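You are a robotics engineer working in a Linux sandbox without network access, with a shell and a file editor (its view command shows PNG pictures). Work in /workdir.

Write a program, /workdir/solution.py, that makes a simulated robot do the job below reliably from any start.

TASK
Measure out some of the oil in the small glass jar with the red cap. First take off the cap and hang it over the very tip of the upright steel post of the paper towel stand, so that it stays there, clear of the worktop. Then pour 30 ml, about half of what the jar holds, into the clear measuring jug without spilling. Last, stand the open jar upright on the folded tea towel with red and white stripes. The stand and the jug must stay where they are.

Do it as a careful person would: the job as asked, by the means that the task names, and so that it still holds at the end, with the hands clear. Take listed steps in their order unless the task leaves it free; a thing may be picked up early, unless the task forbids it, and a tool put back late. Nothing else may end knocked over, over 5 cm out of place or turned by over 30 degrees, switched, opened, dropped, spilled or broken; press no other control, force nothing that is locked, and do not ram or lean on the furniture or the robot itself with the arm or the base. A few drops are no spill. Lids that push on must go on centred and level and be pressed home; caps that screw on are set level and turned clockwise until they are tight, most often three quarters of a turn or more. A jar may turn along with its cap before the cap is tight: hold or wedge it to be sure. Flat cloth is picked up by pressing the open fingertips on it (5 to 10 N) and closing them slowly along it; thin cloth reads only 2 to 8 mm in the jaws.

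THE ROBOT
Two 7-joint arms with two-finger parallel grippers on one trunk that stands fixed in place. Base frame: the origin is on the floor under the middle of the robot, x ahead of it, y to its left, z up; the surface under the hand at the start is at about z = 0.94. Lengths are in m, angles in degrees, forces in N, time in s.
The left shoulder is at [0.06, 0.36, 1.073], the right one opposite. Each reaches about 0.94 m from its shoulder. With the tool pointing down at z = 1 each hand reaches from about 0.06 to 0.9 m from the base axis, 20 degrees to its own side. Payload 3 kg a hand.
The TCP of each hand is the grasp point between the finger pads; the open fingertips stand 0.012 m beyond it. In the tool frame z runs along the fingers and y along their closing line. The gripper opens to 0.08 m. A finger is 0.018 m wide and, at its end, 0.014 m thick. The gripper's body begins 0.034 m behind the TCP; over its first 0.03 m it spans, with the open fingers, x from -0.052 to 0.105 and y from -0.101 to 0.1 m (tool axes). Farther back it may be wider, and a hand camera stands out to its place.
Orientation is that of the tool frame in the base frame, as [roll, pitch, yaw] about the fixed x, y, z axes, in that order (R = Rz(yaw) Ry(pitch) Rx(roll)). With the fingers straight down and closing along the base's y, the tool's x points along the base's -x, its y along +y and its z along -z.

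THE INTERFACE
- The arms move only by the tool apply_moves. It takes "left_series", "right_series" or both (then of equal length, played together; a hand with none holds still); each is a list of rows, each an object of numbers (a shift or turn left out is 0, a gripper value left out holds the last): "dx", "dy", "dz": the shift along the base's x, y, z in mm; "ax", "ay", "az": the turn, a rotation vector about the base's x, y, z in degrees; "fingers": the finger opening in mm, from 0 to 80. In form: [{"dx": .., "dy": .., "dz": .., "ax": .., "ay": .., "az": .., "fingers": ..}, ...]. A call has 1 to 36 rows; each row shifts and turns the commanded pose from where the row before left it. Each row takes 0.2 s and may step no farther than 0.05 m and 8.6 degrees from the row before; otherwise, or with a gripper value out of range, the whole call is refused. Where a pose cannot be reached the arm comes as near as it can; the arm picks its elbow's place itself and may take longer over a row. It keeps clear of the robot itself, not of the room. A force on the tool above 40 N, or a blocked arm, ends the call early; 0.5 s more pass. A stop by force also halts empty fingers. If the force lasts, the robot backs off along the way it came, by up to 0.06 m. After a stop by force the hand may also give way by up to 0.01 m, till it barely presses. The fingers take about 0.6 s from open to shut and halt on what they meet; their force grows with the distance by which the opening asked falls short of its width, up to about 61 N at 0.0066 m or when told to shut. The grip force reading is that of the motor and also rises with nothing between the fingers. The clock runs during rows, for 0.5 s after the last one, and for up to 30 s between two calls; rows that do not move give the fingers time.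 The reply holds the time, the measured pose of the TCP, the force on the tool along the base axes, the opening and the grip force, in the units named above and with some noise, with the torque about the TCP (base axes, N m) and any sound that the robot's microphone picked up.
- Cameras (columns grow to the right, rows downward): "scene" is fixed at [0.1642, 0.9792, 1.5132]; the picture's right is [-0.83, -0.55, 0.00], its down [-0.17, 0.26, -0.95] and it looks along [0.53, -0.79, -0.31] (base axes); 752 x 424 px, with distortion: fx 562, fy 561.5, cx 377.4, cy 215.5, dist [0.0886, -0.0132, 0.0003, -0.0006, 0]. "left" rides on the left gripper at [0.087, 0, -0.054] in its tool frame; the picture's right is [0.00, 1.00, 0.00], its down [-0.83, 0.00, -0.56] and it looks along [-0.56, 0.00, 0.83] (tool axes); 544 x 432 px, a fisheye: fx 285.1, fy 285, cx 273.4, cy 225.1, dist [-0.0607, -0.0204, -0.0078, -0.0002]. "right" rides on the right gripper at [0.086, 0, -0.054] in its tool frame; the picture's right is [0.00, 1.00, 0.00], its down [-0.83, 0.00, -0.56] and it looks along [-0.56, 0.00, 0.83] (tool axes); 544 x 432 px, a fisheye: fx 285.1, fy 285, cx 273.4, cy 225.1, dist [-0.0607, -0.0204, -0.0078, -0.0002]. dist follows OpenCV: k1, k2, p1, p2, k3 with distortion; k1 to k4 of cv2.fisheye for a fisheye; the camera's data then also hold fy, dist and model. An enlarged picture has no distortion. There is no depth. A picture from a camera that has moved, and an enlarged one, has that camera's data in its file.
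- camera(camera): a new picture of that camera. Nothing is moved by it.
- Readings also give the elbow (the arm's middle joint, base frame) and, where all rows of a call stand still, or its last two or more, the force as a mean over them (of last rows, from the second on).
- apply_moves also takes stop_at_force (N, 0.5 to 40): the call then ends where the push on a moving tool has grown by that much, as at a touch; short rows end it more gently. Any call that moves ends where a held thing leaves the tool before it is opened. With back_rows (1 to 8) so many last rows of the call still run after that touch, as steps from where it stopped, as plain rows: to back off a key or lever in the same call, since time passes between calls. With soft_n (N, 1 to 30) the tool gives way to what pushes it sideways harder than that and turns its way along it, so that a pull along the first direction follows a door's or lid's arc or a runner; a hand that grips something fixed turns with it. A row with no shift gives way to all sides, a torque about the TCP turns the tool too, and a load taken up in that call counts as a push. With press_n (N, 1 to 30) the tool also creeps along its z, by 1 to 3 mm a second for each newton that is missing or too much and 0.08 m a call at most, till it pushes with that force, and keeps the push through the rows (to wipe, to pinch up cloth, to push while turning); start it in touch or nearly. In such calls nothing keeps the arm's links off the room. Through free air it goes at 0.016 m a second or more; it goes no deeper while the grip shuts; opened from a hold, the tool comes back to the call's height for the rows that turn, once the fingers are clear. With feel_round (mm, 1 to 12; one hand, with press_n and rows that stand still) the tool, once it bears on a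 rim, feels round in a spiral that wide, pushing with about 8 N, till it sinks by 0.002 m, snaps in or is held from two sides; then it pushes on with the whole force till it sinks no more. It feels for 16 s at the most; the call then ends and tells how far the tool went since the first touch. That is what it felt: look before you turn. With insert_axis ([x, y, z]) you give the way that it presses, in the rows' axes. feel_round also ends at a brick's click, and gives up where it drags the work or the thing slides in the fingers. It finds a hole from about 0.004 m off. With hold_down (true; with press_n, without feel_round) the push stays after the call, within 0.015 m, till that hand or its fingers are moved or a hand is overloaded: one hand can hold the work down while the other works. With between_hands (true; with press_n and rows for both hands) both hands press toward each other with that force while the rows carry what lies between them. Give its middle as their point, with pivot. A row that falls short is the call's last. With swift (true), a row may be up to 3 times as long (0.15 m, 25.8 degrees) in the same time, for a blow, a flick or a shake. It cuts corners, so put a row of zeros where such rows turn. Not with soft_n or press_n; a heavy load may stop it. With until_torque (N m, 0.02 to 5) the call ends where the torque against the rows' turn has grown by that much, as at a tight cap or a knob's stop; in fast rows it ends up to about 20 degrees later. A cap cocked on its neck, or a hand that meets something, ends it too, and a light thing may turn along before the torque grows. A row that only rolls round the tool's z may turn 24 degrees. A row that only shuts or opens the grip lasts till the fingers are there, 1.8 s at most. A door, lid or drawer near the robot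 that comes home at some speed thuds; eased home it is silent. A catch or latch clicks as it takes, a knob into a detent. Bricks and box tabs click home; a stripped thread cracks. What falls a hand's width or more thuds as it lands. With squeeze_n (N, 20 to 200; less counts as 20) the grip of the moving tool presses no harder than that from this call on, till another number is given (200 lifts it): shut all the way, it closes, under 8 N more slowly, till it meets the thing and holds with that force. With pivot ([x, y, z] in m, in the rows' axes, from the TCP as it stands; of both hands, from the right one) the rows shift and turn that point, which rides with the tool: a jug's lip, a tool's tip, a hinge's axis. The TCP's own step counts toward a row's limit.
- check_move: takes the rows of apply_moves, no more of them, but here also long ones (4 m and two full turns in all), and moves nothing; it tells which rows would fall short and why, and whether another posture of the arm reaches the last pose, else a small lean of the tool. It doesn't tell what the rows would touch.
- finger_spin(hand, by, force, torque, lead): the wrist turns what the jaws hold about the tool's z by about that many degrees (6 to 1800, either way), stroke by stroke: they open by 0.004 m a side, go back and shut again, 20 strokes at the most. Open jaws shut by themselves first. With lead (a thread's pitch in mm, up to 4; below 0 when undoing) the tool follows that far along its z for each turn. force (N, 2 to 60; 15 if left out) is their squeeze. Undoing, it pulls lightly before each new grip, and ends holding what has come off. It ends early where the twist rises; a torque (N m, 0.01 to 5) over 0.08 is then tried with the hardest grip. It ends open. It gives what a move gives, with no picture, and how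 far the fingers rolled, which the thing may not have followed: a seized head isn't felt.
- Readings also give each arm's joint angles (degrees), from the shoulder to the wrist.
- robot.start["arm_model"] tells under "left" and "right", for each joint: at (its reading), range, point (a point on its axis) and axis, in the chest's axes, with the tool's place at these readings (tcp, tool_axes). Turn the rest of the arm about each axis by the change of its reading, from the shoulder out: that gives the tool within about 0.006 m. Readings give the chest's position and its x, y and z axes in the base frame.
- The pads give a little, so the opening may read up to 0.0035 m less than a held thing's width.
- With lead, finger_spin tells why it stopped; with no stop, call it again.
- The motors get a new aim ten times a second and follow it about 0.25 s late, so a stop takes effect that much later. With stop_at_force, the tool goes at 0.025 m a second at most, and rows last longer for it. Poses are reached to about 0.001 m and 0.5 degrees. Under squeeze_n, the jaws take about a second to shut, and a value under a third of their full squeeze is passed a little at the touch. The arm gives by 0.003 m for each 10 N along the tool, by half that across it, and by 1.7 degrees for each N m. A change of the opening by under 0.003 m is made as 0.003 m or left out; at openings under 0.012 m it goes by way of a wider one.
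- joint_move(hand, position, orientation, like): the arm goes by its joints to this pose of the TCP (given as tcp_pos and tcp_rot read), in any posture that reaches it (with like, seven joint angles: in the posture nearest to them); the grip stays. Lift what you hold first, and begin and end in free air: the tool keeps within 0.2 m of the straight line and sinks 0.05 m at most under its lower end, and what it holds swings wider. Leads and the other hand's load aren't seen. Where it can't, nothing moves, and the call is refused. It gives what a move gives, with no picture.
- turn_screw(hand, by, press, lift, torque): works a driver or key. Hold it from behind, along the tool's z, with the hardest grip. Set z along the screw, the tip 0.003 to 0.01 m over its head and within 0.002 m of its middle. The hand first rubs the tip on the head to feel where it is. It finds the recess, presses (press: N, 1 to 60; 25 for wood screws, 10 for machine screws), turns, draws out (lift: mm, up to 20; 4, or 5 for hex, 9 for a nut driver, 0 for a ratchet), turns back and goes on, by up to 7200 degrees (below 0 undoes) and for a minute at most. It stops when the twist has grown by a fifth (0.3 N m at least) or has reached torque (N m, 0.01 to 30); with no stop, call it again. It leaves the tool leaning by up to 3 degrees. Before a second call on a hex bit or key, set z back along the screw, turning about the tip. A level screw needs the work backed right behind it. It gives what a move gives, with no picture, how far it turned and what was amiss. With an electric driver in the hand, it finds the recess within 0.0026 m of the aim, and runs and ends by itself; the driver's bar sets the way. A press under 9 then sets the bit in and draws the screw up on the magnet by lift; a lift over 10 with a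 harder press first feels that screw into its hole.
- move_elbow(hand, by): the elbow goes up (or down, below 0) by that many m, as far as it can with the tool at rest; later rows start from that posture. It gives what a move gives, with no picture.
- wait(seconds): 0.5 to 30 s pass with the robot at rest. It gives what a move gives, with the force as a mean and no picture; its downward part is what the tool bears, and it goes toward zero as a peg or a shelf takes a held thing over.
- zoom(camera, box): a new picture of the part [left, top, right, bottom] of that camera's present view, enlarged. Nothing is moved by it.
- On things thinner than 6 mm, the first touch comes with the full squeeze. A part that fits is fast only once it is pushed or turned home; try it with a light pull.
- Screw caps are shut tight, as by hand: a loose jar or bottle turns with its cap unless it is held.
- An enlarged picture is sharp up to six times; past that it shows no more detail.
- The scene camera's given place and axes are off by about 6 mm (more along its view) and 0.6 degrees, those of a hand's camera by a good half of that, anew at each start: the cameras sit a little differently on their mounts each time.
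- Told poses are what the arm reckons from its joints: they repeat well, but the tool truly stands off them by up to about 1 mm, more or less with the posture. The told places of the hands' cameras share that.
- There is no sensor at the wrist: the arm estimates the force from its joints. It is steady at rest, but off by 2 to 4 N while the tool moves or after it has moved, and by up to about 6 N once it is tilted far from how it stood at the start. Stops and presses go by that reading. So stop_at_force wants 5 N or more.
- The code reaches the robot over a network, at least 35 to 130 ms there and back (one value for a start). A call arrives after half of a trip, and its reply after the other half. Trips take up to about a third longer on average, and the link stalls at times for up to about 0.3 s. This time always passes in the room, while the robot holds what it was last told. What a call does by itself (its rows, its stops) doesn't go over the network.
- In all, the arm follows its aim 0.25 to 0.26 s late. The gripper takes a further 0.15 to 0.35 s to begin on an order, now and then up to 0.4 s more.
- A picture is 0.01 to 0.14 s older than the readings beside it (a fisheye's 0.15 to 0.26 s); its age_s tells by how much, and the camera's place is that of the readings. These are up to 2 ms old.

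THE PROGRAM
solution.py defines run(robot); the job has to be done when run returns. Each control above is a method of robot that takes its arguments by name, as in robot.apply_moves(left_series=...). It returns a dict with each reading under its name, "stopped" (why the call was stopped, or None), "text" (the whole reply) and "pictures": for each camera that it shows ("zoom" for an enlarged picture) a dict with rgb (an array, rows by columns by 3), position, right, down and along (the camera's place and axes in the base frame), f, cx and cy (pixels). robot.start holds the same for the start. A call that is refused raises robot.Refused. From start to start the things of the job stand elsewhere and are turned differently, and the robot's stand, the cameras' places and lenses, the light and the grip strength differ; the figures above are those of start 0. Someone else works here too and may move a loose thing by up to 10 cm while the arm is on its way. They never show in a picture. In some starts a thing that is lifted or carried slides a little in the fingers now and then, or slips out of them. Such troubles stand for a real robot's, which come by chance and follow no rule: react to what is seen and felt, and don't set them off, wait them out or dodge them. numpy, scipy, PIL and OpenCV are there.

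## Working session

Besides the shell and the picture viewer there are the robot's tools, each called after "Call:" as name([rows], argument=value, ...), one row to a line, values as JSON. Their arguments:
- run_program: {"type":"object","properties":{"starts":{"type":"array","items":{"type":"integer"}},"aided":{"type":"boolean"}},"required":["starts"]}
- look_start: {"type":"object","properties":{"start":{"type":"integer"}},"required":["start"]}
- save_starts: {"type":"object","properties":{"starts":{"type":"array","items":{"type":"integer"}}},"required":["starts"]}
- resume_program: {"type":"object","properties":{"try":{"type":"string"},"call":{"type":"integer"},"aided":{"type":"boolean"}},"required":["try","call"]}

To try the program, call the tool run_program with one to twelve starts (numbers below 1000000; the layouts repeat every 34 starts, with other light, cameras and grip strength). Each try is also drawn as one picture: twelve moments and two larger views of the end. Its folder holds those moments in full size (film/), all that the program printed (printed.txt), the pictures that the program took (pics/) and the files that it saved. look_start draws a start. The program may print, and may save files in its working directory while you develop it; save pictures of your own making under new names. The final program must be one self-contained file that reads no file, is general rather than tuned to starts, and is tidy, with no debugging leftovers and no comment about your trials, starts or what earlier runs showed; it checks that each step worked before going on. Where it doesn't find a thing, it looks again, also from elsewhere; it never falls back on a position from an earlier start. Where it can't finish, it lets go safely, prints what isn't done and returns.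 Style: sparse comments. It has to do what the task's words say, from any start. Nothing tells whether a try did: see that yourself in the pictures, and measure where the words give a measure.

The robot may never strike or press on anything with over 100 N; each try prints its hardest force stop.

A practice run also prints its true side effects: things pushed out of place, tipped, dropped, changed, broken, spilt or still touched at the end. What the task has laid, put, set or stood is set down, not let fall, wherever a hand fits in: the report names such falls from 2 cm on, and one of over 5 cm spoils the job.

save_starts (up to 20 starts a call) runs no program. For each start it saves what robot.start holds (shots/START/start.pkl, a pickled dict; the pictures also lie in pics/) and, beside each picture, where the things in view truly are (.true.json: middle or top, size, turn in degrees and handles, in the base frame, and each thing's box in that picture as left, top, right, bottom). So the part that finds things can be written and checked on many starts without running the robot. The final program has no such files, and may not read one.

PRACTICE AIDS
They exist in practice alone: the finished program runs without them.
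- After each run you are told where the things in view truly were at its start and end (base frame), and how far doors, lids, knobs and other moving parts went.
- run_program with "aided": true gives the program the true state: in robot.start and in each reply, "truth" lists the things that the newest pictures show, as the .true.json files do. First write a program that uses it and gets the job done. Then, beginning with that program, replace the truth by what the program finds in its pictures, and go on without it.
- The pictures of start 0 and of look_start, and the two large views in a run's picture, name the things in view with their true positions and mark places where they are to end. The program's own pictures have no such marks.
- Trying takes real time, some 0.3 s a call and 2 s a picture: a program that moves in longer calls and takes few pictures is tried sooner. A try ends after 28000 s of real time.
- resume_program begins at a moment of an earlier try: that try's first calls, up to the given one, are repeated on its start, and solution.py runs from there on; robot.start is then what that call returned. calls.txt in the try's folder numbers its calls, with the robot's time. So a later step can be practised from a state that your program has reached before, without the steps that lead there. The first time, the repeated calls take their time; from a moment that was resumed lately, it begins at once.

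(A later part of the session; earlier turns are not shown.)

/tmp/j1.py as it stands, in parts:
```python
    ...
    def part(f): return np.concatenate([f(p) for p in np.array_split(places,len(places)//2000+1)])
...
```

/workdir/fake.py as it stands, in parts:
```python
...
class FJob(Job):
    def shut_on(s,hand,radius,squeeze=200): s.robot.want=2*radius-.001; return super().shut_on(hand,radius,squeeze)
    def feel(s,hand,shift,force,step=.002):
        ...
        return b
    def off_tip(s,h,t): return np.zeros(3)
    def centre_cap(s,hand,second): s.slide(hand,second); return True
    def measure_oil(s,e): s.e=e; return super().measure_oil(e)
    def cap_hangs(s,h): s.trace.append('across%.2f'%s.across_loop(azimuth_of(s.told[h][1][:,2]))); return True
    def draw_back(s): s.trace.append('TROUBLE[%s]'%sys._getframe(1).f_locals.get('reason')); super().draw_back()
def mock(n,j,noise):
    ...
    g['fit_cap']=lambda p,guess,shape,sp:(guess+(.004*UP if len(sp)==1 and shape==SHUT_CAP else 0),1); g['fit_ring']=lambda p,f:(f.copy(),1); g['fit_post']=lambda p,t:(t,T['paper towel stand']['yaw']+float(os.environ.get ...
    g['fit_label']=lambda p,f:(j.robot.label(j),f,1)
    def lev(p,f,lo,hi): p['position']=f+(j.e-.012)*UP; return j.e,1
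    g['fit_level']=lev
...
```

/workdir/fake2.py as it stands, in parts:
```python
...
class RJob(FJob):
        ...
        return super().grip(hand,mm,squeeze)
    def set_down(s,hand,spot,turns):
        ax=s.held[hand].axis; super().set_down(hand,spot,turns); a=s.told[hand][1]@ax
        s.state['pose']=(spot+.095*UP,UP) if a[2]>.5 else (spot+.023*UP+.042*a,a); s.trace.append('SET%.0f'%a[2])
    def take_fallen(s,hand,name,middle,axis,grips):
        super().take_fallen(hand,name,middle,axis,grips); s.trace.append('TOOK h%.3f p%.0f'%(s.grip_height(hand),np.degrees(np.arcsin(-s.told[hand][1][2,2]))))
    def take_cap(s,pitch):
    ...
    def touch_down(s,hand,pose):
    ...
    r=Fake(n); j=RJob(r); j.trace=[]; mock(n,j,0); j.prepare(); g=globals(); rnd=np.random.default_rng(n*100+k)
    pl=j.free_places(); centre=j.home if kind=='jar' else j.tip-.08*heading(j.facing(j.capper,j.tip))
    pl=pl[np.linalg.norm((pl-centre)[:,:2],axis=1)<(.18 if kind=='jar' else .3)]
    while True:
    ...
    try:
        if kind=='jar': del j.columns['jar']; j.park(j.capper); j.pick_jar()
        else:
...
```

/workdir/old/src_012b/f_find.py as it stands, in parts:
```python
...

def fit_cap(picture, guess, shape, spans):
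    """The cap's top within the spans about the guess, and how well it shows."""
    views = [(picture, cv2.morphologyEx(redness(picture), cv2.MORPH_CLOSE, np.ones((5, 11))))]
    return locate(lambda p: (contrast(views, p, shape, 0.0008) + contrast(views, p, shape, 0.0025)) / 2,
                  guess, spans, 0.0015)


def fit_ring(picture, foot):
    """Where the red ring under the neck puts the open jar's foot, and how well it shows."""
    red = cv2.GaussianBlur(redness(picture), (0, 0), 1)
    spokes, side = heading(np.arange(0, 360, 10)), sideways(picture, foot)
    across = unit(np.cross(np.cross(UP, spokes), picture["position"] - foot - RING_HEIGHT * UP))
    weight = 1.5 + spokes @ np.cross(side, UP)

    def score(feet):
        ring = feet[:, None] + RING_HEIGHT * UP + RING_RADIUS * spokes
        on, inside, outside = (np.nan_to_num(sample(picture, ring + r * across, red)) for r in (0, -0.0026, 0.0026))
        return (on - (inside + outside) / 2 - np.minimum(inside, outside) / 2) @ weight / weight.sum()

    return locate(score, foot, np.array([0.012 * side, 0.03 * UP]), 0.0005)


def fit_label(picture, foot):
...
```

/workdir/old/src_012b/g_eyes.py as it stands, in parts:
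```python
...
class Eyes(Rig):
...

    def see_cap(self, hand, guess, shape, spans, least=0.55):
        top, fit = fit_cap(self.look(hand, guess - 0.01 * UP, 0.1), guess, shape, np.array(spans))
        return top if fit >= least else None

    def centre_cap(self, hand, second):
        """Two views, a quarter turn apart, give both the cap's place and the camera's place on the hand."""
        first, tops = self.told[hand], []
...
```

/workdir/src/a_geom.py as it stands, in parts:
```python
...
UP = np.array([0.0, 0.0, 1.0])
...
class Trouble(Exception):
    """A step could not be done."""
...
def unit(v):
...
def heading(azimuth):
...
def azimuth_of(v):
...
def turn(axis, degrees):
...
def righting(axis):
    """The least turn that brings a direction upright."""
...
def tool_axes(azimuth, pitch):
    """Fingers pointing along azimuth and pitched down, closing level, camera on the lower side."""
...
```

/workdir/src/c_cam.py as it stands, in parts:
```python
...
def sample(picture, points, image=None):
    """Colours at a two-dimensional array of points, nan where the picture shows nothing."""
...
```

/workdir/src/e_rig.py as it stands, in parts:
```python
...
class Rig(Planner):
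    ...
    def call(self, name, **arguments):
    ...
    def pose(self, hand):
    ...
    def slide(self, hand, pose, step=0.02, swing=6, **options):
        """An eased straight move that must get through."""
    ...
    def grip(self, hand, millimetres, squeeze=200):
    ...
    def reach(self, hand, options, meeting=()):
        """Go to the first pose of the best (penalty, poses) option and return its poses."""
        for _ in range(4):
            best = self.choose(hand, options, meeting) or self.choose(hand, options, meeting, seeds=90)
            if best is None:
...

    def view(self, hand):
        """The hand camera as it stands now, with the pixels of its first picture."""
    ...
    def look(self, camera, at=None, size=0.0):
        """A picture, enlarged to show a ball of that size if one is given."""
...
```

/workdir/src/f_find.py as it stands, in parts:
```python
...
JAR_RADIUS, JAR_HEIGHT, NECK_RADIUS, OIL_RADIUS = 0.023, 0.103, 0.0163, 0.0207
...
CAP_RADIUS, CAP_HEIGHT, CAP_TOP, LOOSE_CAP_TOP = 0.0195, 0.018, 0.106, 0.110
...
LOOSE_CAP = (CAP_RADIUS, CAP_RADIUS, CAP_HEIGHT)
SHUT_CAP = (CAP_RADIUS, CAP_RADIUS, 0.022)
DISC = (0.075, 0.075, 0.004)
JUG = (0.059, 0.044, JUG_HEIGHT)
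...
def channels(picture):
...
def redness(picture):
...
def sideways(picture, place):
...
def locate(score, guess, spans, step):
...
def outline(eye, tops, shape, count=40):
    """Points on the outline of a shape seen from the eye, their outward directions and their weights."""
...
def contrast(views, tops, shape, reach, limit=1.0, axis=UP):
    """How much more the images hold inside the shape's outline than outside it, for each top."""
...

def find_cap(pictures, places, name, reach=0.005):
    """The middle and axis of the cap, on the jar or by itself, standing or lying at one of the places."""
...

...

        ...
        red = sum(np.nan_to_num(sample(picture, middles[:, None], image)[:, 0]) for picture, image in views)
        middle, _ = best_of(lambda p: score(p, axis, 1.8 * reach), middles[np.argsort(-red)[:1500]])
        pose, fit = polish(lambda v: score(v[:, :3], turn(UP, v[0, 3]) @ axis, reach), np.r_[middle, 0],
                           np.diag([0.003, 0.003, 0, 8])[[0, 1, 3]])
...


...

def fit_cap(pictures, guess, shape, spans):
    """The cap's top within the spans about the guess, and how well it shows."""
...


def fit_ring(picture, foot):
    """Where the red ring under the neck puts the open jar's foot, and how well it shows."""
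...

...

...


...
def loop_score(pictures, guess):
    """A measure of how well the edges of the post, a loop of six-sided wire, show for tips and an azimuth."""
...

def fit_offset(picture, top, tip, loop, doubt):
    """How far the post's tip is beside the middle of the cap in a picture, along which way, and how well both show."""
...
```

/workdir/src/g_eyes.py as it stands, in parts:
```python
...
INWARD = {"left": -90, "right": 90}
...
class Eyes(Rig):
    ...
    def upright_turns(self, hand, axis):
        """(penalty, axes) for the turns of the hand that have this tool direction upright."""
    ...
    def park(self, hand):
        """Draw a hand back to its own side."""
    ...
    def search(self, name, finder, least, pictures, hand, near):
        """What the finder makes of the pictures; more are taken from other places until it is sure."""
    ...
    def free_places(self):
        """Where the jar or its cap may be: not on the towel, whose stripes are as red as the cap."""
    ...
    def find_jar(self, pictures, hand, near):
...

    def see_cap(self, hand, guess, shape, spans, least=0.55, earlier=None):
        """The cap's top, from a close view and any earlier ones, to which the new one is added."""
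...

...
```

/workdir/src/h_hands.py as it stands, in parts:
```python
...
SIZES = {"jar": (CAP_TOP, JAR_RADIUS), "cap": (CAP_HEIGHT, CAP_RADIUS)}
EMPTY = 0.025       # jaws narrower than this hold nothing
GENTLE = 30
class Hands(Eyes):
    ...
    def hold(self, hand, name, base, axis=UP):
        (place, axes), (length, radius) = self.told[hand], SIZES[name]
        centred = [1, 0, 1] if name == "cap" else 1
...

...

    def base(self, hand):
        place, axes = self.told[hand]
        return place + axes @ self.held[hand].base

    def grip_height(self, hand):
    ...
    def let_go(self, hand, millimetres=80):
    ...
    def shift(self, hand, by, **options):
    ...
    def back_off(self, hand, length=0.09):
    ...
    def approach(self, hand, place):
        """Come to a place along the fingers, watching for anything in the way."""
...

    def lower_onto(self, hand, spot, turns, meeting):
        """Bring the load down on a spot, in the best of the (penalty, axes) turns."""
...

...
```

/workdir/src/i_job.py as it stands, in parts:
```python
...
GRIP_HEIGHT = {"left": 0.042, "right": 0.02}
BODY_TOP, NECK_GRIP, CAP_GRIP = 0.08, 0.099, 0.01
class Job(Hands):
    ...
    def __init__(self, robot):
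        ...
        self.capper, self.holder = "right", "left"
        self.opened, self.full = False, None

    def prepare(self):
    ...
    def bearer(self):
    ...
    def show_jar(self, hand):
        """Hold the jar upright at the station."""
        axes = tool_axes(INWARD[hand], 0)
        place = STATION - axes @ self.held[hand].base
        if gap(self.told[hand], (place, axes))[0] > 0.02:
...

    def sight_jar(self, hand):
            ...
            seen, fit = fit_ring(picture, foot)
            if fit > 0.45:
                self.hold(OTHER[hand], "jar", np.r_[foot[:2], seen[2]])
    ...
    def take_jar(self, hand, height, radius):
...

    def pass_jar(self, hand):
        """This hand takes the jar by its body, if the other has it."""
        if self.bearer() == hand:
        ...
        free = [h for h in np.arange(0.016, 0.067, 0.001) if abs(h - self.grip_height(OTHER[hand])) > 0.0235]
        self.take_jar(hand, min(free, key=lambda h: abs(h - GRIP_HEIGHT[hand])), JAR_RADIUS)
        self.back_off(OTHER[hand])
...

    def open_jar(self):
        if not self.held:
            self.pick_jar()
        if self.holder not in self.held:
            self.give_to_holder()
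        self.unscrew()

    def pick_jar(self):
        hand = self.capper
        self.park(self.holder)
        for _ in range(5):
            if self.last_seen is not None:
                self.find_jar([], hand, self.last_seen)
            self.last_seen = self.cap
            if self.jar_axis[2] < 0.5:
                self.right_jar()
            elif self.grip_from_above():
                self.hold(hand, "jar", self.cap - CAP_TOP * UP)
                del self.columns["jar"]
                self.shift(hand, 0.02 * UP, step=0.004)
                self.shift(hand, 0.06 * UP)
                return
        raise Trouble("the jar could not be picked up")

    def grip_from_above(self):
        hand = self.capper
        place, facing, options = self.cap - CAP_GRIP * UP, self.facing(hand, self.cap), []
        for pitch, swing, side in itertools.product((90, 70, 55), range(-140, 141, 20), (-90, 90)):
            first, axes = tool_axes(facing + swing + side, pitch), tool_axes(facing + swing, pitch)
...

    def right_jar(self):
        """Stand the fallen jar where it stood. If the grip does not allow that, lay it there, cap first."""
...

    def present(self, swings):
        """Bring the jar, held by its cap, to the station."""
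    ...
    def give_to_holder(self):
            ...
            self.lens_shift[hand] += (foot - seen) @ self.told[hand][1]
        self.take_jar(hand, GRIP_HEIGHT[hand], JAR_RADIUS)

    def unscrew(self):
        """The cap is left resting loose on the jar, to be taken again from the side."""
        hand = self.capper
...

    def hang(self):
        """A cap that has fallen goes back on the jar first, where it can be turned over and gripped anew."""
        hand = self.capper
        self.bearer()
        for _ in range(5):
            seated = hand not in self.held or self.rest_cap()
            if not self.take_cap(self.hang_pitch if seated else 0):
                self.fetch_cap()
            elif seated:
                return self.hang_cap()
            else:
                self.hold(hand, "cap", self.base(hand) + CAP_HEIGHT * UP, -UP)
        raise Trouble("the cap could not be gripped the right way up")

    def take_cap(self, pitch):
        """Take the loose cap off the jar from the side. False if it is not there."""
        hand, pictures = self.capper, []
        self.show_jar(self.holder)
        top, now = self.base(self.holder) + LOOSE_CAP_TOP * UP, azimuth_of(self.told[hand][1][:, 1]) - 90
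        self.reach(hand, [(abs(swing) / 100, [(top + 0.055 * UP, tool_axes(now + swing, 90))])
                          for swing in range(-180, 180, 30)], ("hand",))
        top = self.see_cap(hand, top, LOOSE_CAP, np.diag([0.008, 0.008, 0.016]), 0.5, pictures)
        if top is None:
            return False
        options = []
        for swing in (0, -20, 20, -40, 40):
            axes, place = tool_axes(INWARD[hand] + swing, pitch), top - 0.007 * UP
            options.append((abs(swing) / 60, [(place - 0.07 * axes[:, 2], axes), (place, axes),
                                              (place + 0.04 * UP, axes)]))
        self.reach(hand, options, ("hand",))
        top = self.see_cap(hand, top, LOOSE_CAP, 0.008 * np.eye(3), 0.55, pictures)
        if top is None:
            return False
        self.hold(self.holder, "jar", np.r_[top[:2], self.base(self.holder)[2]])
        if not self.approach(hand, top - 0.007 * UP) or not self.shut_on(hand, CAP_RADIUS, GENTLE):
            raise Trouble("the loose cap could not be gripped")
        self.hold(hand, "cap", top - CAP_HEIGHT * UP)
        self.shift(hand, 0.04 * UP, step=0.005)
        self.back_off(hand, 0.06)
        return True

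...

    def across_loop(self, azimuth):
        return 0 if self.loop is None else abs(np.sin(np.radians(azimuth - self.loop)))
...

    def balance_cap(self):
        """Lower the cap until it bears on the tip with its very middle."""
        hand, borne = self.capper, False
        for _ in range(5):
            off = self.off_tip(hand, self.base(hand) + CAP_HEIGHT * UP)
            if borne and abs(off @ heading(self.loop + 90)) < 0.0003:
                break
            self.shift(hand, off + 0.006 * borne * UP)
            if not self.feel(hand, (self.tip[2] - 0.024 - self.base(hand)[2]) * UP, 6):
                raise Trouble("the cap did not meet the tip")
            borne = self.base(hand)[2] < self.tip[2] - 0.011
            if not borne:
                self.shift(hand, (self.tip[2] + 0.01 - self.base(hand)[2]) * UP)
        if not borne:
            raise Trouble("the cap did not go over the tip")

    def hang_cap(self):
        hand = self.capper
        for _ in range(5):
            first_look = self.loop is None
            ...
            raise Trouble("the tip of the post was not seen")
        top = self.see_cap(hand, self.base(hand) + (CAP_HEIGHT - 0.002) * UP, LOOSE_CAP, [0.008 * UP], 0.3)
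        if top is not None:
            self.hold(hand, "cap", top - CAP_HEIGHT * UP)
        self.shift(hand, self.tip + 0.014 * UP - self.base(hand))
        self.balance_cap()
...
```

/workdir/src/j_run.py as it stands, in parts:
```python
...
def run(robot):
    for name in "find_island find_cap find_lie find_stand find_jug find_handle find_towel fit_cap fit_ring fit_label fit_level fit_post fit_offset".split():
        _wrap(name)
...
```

```bash
cd /workdir; python3 - <<'E'
def sub(f,a,b):
    s=open(f).read(); assert s.count(a)==1,(f,a,s.count(a)); open(f,'w').write(s.replace(a,b))
def cut(f,a,b,new):
    s=open(f).read(); assert s.count(a)==1,(f,a); i=s.index(a); j=len(s) if b is None else s.index(b,i); open(f,'w').write(s[:i]+new+s[j:])
import shutil
shutil.copy('old/src_015/e_rig.py','src/e_rig.py')
F='src/f_find.py'
sub(F,'''SHUT_CAP = (CAP_RADIUS, CAP_RADIUS, 0.022)
''','''SHUT_CAP = (CAP_RADIUS, CAP_RADIUS, 0.022)        # these two include the red ring under the neck
RESTING_CAP = (CAP_RADIUS, CAP_RADIUS, 0.026)
RIBBED_CAP = (0.0197, 0.0197, CAP_HEIGHT)
''')
cut(F,'def fit_cap(','def fit_ring(','''def fit_cap(picture, guess, shape, spans):
    """The cap's top within the spans about the guess, and how well it shows."""
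    views = [(picture, cv2.morphologyEx(redness(picture), cv2.MORPH_CLOSE, np.ones((5, 11))))]
    return locate(lambda p: (contrast(views, p, shape, 0.0008) + contrast(views, p, shape, 0.0025)) / 2,
                  guess, spans, 0.0015)


def fit_held_cap(picture, guess):
    """The top of the cap in the fingers, whose width against the dark pads tells its distance."""
    side, sight = sideways(picture, guess), unit(guess - picture["position"])
    top, fit = fit_cap(picture, guess, LOOSE_CAP, np.array([0.005 * side, 0.009 * np.cross(side, sight)]))
    r, g, _ = np.sqrt(channels(picture))

    def score(tops):
        points, across, _ = (part[:, -16:] for part in outline(picture["position"], tops, RIBBED_CAP))
        inside, outside = (sample(picture, points + reach * across, r - g / 2) for reach in (-0.0003, 0.0003))
        return np.nan_to_num(inside - outside).mean(1)

    return locate(score, top, np.array([0.002 * side, 0.007 * sight]), 0.0003)[0], fit


''')
cut(F,'def fit_offset(',None,'''def fit_legs(picture, tip, loop):
    """The tip of the post, moved aside to where one close picture has it, and how well it shows."""
    score = loop_score([picture], tip)
    return locate(lambda p: score(p, loop), tip, np.array([0.005 * sideways(picture, tip)]), 0.0003)
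''')
G='src/g_eyes.py'
cut(G,'    def see_cap(','    def centre_cap(','''    def see_cap(self, hand, guess, shape, spans, least=0.55):
        """The cap's top, from a close view."""
        top, fit = fit_cap(self.look(hand, guess - 0.01 * UP, 0.1), guess, shape, np.array(spans))
        return top if fit >= least else None

''')
cut(G,'    def off_tip(','    def cap_hangs(','''    def see_legs(self, hand):
        tip, fit = fit_legs(self.look(hand, self.tip, 0.1), self.tip, self.loop)
        if fit > 0.4:
            self.tip = tip
        return fit > 0.4

''')
H='src/h_hands.py'
sub(H,'''        (place, axes), (length, radius) = self.told[hand], SIZES[name]''','''        (place, axes), (length, radius) = self.pose(hand), SIZES[name]''')
sub(H,'''    def base(self, hand):
        place, axes = self.told[hand]
''','''    def see_held_cap(self, hand):
        """The jaws keep the cap in their middle, so that it also shows how far aside the camera sits."""
        place, axes = self.pose(hand)
        axis = axes @ self.held[hand].axis
        middle = self.base(hand) + CAP_HEIGHT / 2 * axis
        top, fit = fit_held_cap(self.look(hand, middle, 0.07), middle + CAP_HEIGHT / 2 * UP)
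        if fit > 0.35:
            self.lens_shift[hand][1] -= (top - place) @ axes[:, 1]
            self.hold(hand, "cap", top - CAP_HEIGHT / 2 * (UP + axis), axis)

    def base(self, hand):
        place, axes = self.pose(hand)
''')
cut(H,'    def lower_onto(','    def draw_back(','''    def carry_over(self, hand, spot, turns, meeting):
        """Bring the load over a spot, in the best of the (penalty, axes) turns. Gives the pose that sets it down."""
        load, options = self.held[hand], []
        length, radius = SIZES[load.name]
        for penalty, axes in turns:
            x, y, z = axes @ load.axis
            middle = spot + (length / 2 * abs(z) + radius * np.hypot(x, y)) * UP
            place = middle - axes @ (load.base + length / 2 * load.axis)
            options.append((penalty, [(place + 0.07 * UP, axes), (place, axes), (place - 0.06 * axes[:, 2], axes)]))
        return self.reach(hand, options, meeting)[1]

    def set_down(self, hand, spot, turns):
        name = self.held[hand].name
        self.touch_down(hand, self.carry_over(hand, spot, turns, ("worktop",)))
        self.let_go(hand)
        self.columns[name] = [(*spot[:2], 0.025, spot[2] + SIZES[name][0])]
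        self.back_off(hand, 0.06)

    def take_fallen(self, hand, name, base, axis, grips):
        """Lift a fallen thing by the best (penalty, place, axes) grip."""
        options = [(penalty, [(place - 0.08 * axes[:, 2], axes), (place, axes), (place + 0.08 * UP, axes)])
                   for penalty, place, axes in grips]
        place, _ = self.reach(hand, options, ("jar", "worktop"))[1]
        if not self.approach(hand, place) or self.grip(hand, 0, GENTLE if name == "cap" else 200) < EMPTY:
            raise Trouble(f"the fallen {name} could not be gripped")
        self.hold(hand, name, base, axis)
        self.columns.pop(name, None)
        self.shift(hand, 0.08 * UP, step=0.01)

''')
J='src/i_job.py'
sub(J,'''        self.opened, self.full = False, None
''','''        self.label_turned, self.opened, self.seated, self.full = False, False, True, None
''')
sub(J,'''        """Hold the jar upright at the station."""
        axes = tool_axes(INWARD[hand], 0)
''','''        """Hold the jar upright at the station, with the fingers pointing inward."""
        axes = righting(self.told[hand][1] @ self.held[hand].axis) @ self.told[hand][1]
        axes = turn(UP, INWARD[hand] - azimuth_of(axes[:, 2])) @ axes
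''')
sub(J,'if fit > 0.45:','if fit > 0.48:')
sub(J,'''    def pass_jar(self, hand):
''','''    def pass_jar(self, hand, height=None):
''')
sub(J,'''abs(h - GRIP_HEIGHT[hand])), JAR_RADIUS)''','''abs(h - (height or GRIP_HEIGHT[hand]))), JAR_RADIUS)''')
cut(J,'    def open_jar(self):','    def grip_from_above(','''    def open_jar(self):
        if not self.held:
            self.pick_jar()
        if not self.label_turned:
            if self.held[self.bearer()].axis[2] > -0.75:
                self.take_by_cap()
            self.give_to_holder()
        self.unscrew()

    def pick_jar(self):
        hand, self.label_turned = self.capper, False
        self.park(self.holder)
        for _ in range(4):
            if self.last_seen is not None:
                self.find_jar([], hand, self.last_seen)
            if self.jar_axis[2] < 0.5:
                self.find_jar([], hand, self.cap - 0.05 * self.jar_axis)
            self.last_seen = self.cap
            if self.jar_axis[2] < 0.5:
                return self.pick_lying_jar()
            if self.grip_from_above():
                self.hold(hand, "jar", self.cap - CAP_TOP * UP)
                del self.columns["jar"]
                self.shift(hand, 0.02 * UP, step=0.004)
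                return self.shift(hand, 0.06 * UP)
        raise Trouble("the jar could not be picked up")

''')
cut(J,'    def right_jar(self):','    def present(','''    def pick_lying_jar(self):
        way = self.jar_axis
        foot = self.cap - CAP_TOP * way
        grips = [(rank / 3 + abs(pitch - 90) / 15 + roll / 90, foot + height * way,
                  tool_axes(azimuth_of(way), pitch) @ turn(UP, roll))
                 for rank, height in enumerate((0.06, 0.02, 0.097)) for pitch in (90, 110, 70, 122, 58)
                 for roll in (0, 180)]
        self.take_fallen(self.capper, "jar", foot, way, grips)

    def take_by_cap(self):
        """Change a grip from the side for one from above, whose jaws set the jar upright the other way too."""
        self.pass_jar(self.holder, 0.052 if self.grip_height(self.bearer()) < 0.04 else 0.025)
        self.hold(self.capper, "jar", self.grip_cap(CAP_GRIP, (-90, 90), 0) - CAP_TOP * UP)
        self.let_go(self.holder)
        self.back_off(self.holder)

    def grip_cap(self, depth, swings, twist):
        """Shut the jaws on the cap of the jar in the other hand, from above and with room to twist. Gives its top."""
        hand = self.capper
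        top = self.base(self.holder) + CAP_TOP * UP
        self.back_off(hand, 0.04)
        options = [(abs(swing) / 300, [(top + height * UP, tool_axes(INWARD[hand] + swing + roll, 90))
                                       for height, roll in ((0.035, 0), (-depth, 0), (-depth, twist))])
                   for swing in swings]
        self.reach(hand, options, ("hand",))
        top = self.see_cap(hand, top, SHUT_CAP, np.diag([0.012, 0.012, 0.016]))
        if top is None or not self.approach(hand, top - depth * UP) or not self.shut_on(hand, CAP_RADIUS):
            raise Trouble("the cap could not be gripped")
        self.hold(self.holder, "jar", top - CAP_TOP * UP)
        return top

''')
sub(J,'''        self.take_jar(hand, GRIP_HEIGHT[hand], JAR_RADIUS)

''','''        self.take_jar(hand, GRIP_HEIGHT[hand], JAR_RADIUS)
        self.label_turned = True

''')
cut(J,'''        hand = self.capper
        top = self.base(self.holder) + CAP_TOP * UP
        self.back_off(hand, 0.04)
        options = [(abs(swing) / 300, [(top + 0.035''','        for _ in range(4):\n            self.call("finger_spin"','''        hand = self.capper
        self.grip_cap(0.005, range(-180, 180, 30), 90)
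        place, axes = self.told[hand]
        self.slide(hand, (place, turn(UP, 70) @ axes), swing=4)
''')
cut(J,'    def hang(self):','    def across_loop(','''    def hang(self):
        """A cap that has fallen goes back on the jar first, where it can be turned over and gripped anew."""
        hand = self.capper
        self.bearer()
        for _ in range(5):
            if hand in self.held:
                self.rest_cap()
            if not self.take_cap(self.hang_pitch if self.seated else 0):
                self.fetch_cap()
            elif self.seated:
                return self.hang_cap()
            else:
                self.see_held_cap(hand)
                self.hold(hand, "cap", self.base(hand) + CAP_HEIGHT * UP, -UP)
        raise Trouble("the cap could not be gripped the right way up")

    def take_cap(self, pitch):
        """Take the loose cap off the jar from the side. False if it is not there."""
        hand = self.capper
        self.show_jar(self.holder)
        top = self.base(self.holder) + (LOOSE_CAP_TOP if self.seated else JAR_HEIGHT + CAP_HEIGHT) * UP
        now = azimuth_of(self.told[hand][1][:, 1]) - 90
        self.reach(hand, [(abs(swing) / 100, [(top + 0.055 * UP, tool_axes(now + swing, 90))])
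                          for swing in range(-180, 180, 30)], ("hand",))
        top = self.see_cap(hand, top, RESTING_CAP if self.seated else LOOSE_CAP, np.diag([0.008, 0.008, 0.016]), 0.65)
        if top is None:
            return False
        options = []
        for swing in (0, -20, 20, -40, 40):
            axes, place = tool_axes(INWARD[hand] + swing, pitch), top - 0.007 * UP
            options.append((abs(swing) / 60, [(place - 0.07 * axes[:, 2], axes), (place, axes),
                                              (place + 0.04 * UP, axes)]))
        axes = self.reach(hand, options, ("hand",))[0][1]
        top = self.see_cap(hand, top, LOOSE_CAP, [0.006 * axes[:, 1], 0.008 * UP])
        if top is None or not self.approach(hand, top - 0.007 * UP) or not self.shut_on(hand, CAP_RADIUS, GENTLE):
            raise Trouble("the loose cap could not be gripped")
        self.hold(hand, "cap", top - CAP_HEIGHT * UP)
        self.shift(hand, 0.04 * UP, step=0.005)
        self.back_off(hand, 0.06)
        return True

    def fetch_cap(self):
        hand = self.capper
        self.draw_back()
        self.park(self.holder)
        middle, axis = self.search("cap", lambda p: find_cap(p, self.free_places(), "cap"), 0.7, [], hand,
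                                   self.last_seen)
        self.last_seen = middle
        facing, standing = self.facing(hand, middle), axis[2] > 0.5
        azimuths = facing + np.arange(-180, 180, 30) if standing else azimuth_of(axis) + np.array([0, 180])
        grips = [(abs(pitch - 90) / 20 - heading(azimuth) @ heading(facing), middle + 0.008 * UP * standing,
                  tool_axes(azimuth, pitch)) for azimuth in azimuths for pitch in (90, 70, 110, 55)]
        self.take_fallen(hand, "cap", middle - CAP_HEIGHT / 2 * axis, axis, grips)
        self.park(hand)

    def rest_cap(self):
        """Set the cap on the jar's mouth. It sinks over the neck only if it is the right way up."""
        hand = self.capper
        self.show_jar(self.holder)
        _, axes = self.carry_over(hand, self.base(self.holder) + JAR_HEIGHT * UP,
                                  self.upright_turns(hand, self.held[hand].axis), ("hand",))
        self.sight_jar(hand)
        self.see_held_cap(hand)
        mouth = self.base(self.holder) + JAR_HEIGHT * UP
        self.touch_down(hand, (mouth - axes @ self.held[hand].base, axes))
        on_rim = self.told[hand]
        if self.base(hand)[2] > mouth[2] - 0.006:
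            self.call("apply_moves", **{hand + "_series": [{}, {}]}, press_n=8, feel_round=5, insert_axis=[0, 0, -1])
            self.told[hand] = self.pose(hand)
        self.seated = self.base(hand)[2] <= mouth[2] - 0.006
        if not self.seated:
            self.slide(hand, on_rim)
        self.let_go(hand, 70)
        self.back_off(hand, 0.06)

''')
cut(J,'    def balance_cap(self):','    def hang_cap(','''    def balance_cap(self):
        """Lower the cap until it bears on the tip with its very middle."""
        hand, borne = self.capper, False
        for _ in range(6):
            if not self.see_legs(hand) and not borne:
                raise Trouble("the post was not seen under the cap")
            off = (self.tip - self.base(hand)) * [1, 1, 0]
            if borne and abs(off @ heading(self.loop + 90)) < 0.0003:
                break
            self.shift(hand, off + 0.006 * borne * UP)
            met = self.feel(hand, (self.tip[2] - 0.024 - self.base(hand)[2]) * UP, 6)
            borne = met and self.base(hand)[2] < self.tip[2] - 0.011
            if not borne:
                self.shift(hand, (self.tip[2] + 0.014 - self.base(hand)[2]) * UP)
                self.see_held_cap(hand)
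        if not borne:
            raise Trouble("the cap did not go over the tip")

''')
sub(J,'''        top = self.see_cap(hand, self.base(hand) + (CAP_HEIGHT - 0.002) * UP, LOOSE_CAP, [0.008 * UP], 0.3)
        if top is not None:
            self.hold(hand, "cap", top - CAP_HEIGHT * UP)
''','''        self.see_held_cap(hand)
''')
sub('src/j_run.py','fit_post fit_offset"','fit_post fit_legs fit_held_cap"')
sub('fake.py',"    def off_tip(s,h,t): return np.zeros(3)\n","")
sub('fake.py',"    g['fit_label']=","    g['fit_legs']=lambda p,t,l:(t,1); g['fit_held_cap']=lambda p,t:(t,1)\n    g['fit_label']=")
E
grep -n "reach=\|reach=0\|def find_cap" src/*.py; sed -i 's/def find_cap(pictures, places, name, reach=0.005):/def find_cap(pictures, places, name):/; s/score(p, axis, 1.8 \* reach), middles/score(p, axis, 0.009), middles/; s/turn(UP, v\[0, 3\]) @ axis, reach), np.r_\[middle, 0\]/turn(UP, v[0, 3]) @ axis, 0.005), np.r_[middle, 0]/' src/f_find.py; sh mk.sh
python3 - <<'E'
s=open('fake2.py').read()
a=s.index("    def set_down"); b=s.index("    def take_fallen")
s=s[:a]+s[b:]
s=s.replace("if kind=='jar': del j.columns['jar']; j.park(j.capper); j.pick_jar()","if kind=='jar': del j.columns['jar']; j.park(j.capper); j.open_jar()")
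s=s.replace("(.18 if kind=='jar' else .3)","(.18 if kind=='jar' else .2)").replace("j.tip-.08*heading","j.tip-.15*heading")
s=s.replace("s.trace.append('TOOK h%.3f p%.0f'%(s.grip_height(hand),np.degrees(np.arcsin(-s.told[hand][1][2,2]))))","s.trace.append('TOOK h%.3f p%.0f x%.0f'%(s.grip_height(hand),np.degrees(np.arcsin(-s.told[hand][1][2,2])),s.held[hand].axis[0]))")
open('fake2.py','w').write(s)
E
export OMP_NUM_THREADS=1; (timeout 500 python3 fake2.py jar 3 $(seq 0 16) > /tmp/j1.txt 2>&1 &  timeout 500 python3 fake2.py jar 3 $(seq 17 33) > /tmp/j2.txt 2>&1; wait); cat /tmp/j1.txt /tmp/j2.txt | grep -c " ok "; cat /tmp/j1.txt /tmp/j2.txt | grep -v " ok " | cut -c1-330; head -3 /tmp/j1.txt
```

```text
src/f_find.py:149:def find_cap(pictures, places, name, reach=0.005):
1784 solution.py
92
3 0 right FAIL the right hand cannot reach its work [ 0.44 -0.34] -158 jug0.56 post0.45 cpu 2 park:0.3/156 park:0.3/157 look_ov:0.2/162 look_ov:0.1/170 take_fa:- take_fa:-
5 2 right FAIL the right hand cannot reach its work [ 0.43 -0.33] 136 jug0.58 post0.41 cpu 2 park:0.3/156 park:0.2/156 look_ov:0.2/160 look_ov:0.1/165 take_fa:- take_fa:-
6 2 left FAIL the left hand cannot reach its work [0.7  0.15] -64 jug0.59 post0.36 cpu 2 park:0.3/156 park:0.4/156 look_ov:0.3/191 look_ov:0.1/192 take_fa:- take_fa:-
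14 0 right FAIL the right hand cannot reach its work [ 0.51 -0.34] -1 jug0.42 post0.27 cpu 2 park:0.3/157 park:0.2/156 look_ov:0.1/176 look_ov:0.1/169 take_fa:- take_fa:-
14 2 right FAIL the right hand cannot reach its work [ 0.68 -0.31] 155 jug0.42 post0.15 cpu 2 park:0.3/157 park:0.2/156 look_ov:0.2/155 look_ov:0.1/141 take_fa:- take_fa:-
16 0 right FAIL the right hand cannot reach its work [ 0.71 -0.3 ] -0 jug0.48 post0.13 cpu 2 park:0.3/156 park:0.3/157 look_ov:0.3/183 look_ov:0.1/193 take_fa:- take_fa:-
18 2 right FAIL the right hand cannot reach its work [ 0.49 -0.22] 169 jug0.58 post0.38 cpu 2 park:0.3/156 park:0.3/157 look_ov:0.1/175 look_ov:0.0/181 take_fa:- take_fa:-
26 1 right FAIL the right hand cannot reach its work [ 0.55 -0.28] 166 jug0.46 post0.29 cpu 2 park:0.3/156 park:0.3/157 look_ov:0.1/182 look_ov:0.0/187 take_fa:- take_fa:-
28 0 right FAIL the right hand cannot reach its work [ 0.49 -0.33] -43 jug0.55 post0.22 cpu 2 park:0.3/156 park:0.2/156 look_ov:0.2/172 look_ov:0.1/167 take_fa:- take_fa:-
29 2 right FAIL the right hand cannot reach its work [ 0.5  -0.28] 150 jug0.59 post0.37 cpu 2 park:0.3/156 park:0.3/157 look_ov:0.1/175 look_ov:0.0/180 take_fa:- take_fa:-
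0 0 right ok [0.65 0.18] 97 jug0.15 post0.34 cpu 2 park:0.3/156 park:0.2/157 look_ov:1.0/181 look_ov:0.8/167 take_fa:1.7/16 TOOK h0.060 p90 x-1 show_ja:0.5/132 stand_b:0.4/59 grip_ca:0.7/40 present:0.3/60 stand_b:0.3/29 present:0.3/72 stand_b:0.6/22 grip_ca:0.5/28
0 1 right ok [0.58 0.07] -18 jug0.22 post0.23 cpu 2 park:0.3/156 park:0.2/157 look_ov:0.3/146 look_ov:0.1/166 take_fa:1.3/16 TOOK h0.060 p90 x-1 show_ja:0.6/132 stand_b:0.4/59 grip_ca:0.7/40 present:0.3/60 stand_b:0.3/29 present:0.3/72 stand_b:0.6/22 grip_ca:0.5/28
0 2 right ok [0.62 0.17] 107 jug0.13 post0.34 cpu 2 park:0.3/156 park:0.2/157 look_ov:1.0/191 look_ov:0.8/178 take_fa:1.5/16 TOOK h0.060 p90 x-1 show_ja:0.5/132 stand_b:0.4/59 grip_ca:0.7/40 present:0.3/60 stand_b:0.3/29 present:0.3/72 stand_b:0.6/22 grip_ca:0.5/28
```

```bash
cd /workdir && ls && wc -l src/* solution.py && cat src/j_run.py && cat mk.sh ff.sh
```

```text
__pycache__
fake.py
fake2.py
ff.sh
isl.pkl
lay.py
lg.py
mk.sh
mm.py
mont.py
old
pics
runs
shots
solution.py
src
start0
t10.py
t11.py
t12.py
t13.py
t2.py
t4.py
t5.py
t6.py
t7.py
t8.py
t9.py
tv.py
ut.py
v
    67 src/a_geom.py
    97 src/b_arm.py
    49 src/c_cam.py
   146 src/d_plan.py
   135 src/e_rig.py
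   337 src/f_find.py
   148 src/g_eyes.py
   133 src/h_hands.py
   518 src/i_job.py
   141 src/j_run.py
  1784 solution.py
  3555 total
import pickle, sys, time, traceback
_LOG = []
_TXT = []
DROP = None
STOP = "pour"


def _say(*a):
    _TXT.append(" ".join(str(x) for x in a))
    with open("dev.txt", "a") as f:
        f.write(_TXT[-1] + "\n")


def _fmt(x):
    if isinstance(x, (tuple, list)):
        return "(" + " ".join(_fmt(y) for y in x) + ")"
    x = np.asarray(x)
    return "yaw%.0f" % azimuth_of(x[:, 0]) if x.shape == (3, 3) and abs(x[2, 2] - 1) < 1e-6 else str(np.round(x, 4).tolist())


def _wrap(name):
    inner = globals()[name]

    def outer(*a, **k):
        t0 = time.time()
        r = inner(*a, **k)
        _say("     ", name, _fmt(r), "(%.1fs)" % (time.time() - t0))
        return r
    globals()[name] = outer


class DevJob(Job):
    def __init__(self, robot):
        self.T, self.n, self.dropped = {}, 0, False
        super().__init__(robot)
        self.note(robot.start)

    def note(self, r):
        for t in r.get("truth") or []:
            self.T[t["name"]] = t

    def stack(self):
        f, names = sys._getframe(2), []
        while f and f.f_code.co_name != "run":
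            if f.f_code.co_name not in ("call", "play", "travel", "look"):
                names.append(f.f_code.co_name)
            f = f.f_back
        return "/".join(names[::-1])

    def draw_back(self):
        _say("DRAW BACK", sys._getframe(1).f_locals.get("reason"))
        if sys._getframe(1).f_locals.get("reason"):
            print("trouble at call", self.n, sys._getframe(1).f_locals.get("reason"))
        super().draw_back()

    def drop(self, hand):
        self.dropped = True
        self.robot.apply_moves(**{hand + "_series": [{"fingers": 60}, {}, {}, {}, {}, {}]})
        self.robot.apply_moves(**{hand + "_series": [{"fingers": 0}, {}, {}, {}]}, squeeze_n=200)
        self.n += 2
        _say("DEV DROP")
        print("dev drop", DROP)
        self.call("wait", seconds=2)

    def give_to_holder(self):
        if DROP == "jar" and not self.dropped:
            p, R = self.told[self.capper]
            a = self.robot.start["left_tcp_pos"][0] * 1e4 * 37
            self.slide(self.capper, (p - 0.04 * UP, turn(heading(self.facing(self.capper, p) + 90 + a % 120 - 60), 38 if a % 2 < 1 else -38) @ R))
            self.drop(self.capper)
        super().give_to_holder()

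    def see_post(self, hand, poses):
        if DROP == "cap" and not self.dropped:
            self.drop(hand)
        return super().see_post(hand, poses)

    def call(self, name, **k):
        try:
            r = super().call(name, **k)
        except Trouble as e:
            self.n += 1
            _say(self.n, self.stack(), name, "RAISED", e, self.reading["time_s"], self.reading["left_tcp_pos"], self.reading["right_tcp_pos"])
            raise
        self.note(r)
        self.n += 1
        if name not in ("wait", "camera", "zoom"):
            h = k.get("hand") or ("left" if "left_series" in k else "right")
            l, x = self.reading, ""
            if name == "joint_move":
                x = "dq %.0f" % np.abs(np.array(k["like"]) - l[h + "_joint angles"]).max()
            if name == "finger_spin":
                x = r["text"][-110:].replace("\n", "|")
            for line in r["text"].split("\n"):
                if "sound" in line.lower() or "heard" in line.lower():
                    x += " " + line
            _say(self.n, self.stack(), name[:5], l["time_s"], h, l[h + "_tcp_pos"], "F", l[h + "_contact_force"], "w",
                 l["left_grip_width"], l["right_grip_width"], r["stopped"] or "", x)
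        return r

    def look(self, hand, at=None, size=0.0):
        p = super().look(hand, at, size)
        _LOG.append(dict(tag=self.stack(), hand=hand, n=self.n, pic=p, T=dict(self.T), guess=at, held={h: tuple(v) for h, v in self.held.items()},
                         pose={h: self.pose(h) for h in OTHER}, island=self.island,
                         know={k: v for k, v in vars(self).items() if k in ("cap", "tip", "jug", "towel", "towel_axes", "loop", "jar_axis")}))
        with open("log.pkl", "ab") as f:
            pickle.dump(_LOG[-1], f)
        T = self.T
        _say(self.n, "  PIC", self.stack(), hand, {h: (self.base(h)).round(4).tolist() for h in self.held},
             *(["TRUE foot", (np.array(T["spice jar"]["centre"]) - .0515 * UP).round(4).tolist(), T["spice jar"]["tilt"], T["spice jar"]["yaw"],
                "cap", (np.array(T["lid"]["centre"]) + .009 * UP).round(4).tolist(), T["lid"]["tilt"]] if "lid" in T and "spice jar" in T else []))
        return p

    def pour(self):
        if STOP == "pour":
            raise KeyError("dev stop")
        super().pour()

    def tip_jar(self, tilt):
        _say("TILT %.2f" % tilt)
        print("tilt %.2f" % tilt)
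        super().tip_jar(tilt)

    def measure_oil(self, expected):
        level = super().measure_oil(expected)
        _say("LEVEL %.2f" % (level * 1000))
        print("level %.2f" % (level * 1000))
        return level


def run(robot):
    for name in "find_island find_cap find_lie find_stand find_jug find_handle find_towel fit_cap fit_ring fit_label fit_level fit_post fit_legs fit_held_cap".split():
        _wrap(name)
    job = DevJob(robot)
    try:
        job.run()
        print("end", job.n, "time", job.reading["time_s"])
    except KeyError as e:
        print("KeyError", e)
    except Exception:
        print(traceback.format_exc()[-1200:])
cd /workdir; python3 - <<'P'
import glob
open('solution.py','w').write("\n\n".join(open(f).read().strip("\n")+"\n" for f in sorted(glob.glob('src/*.py'))))
P
python3 -m py_compile solution.py; wc -l solution.py
export OMP_NUM_THREADS=1
timeout 550 python3 fake.py $(seq 0 16) > /tmp/f1.txt 2>&1 &
timeout 550 python3 fake.py $(seq 17 33) > /tmp/f2.txt 2>&1; wait
cat /tmp/f1.txt /tmp/f2.txt > /tmp/f.txt
```

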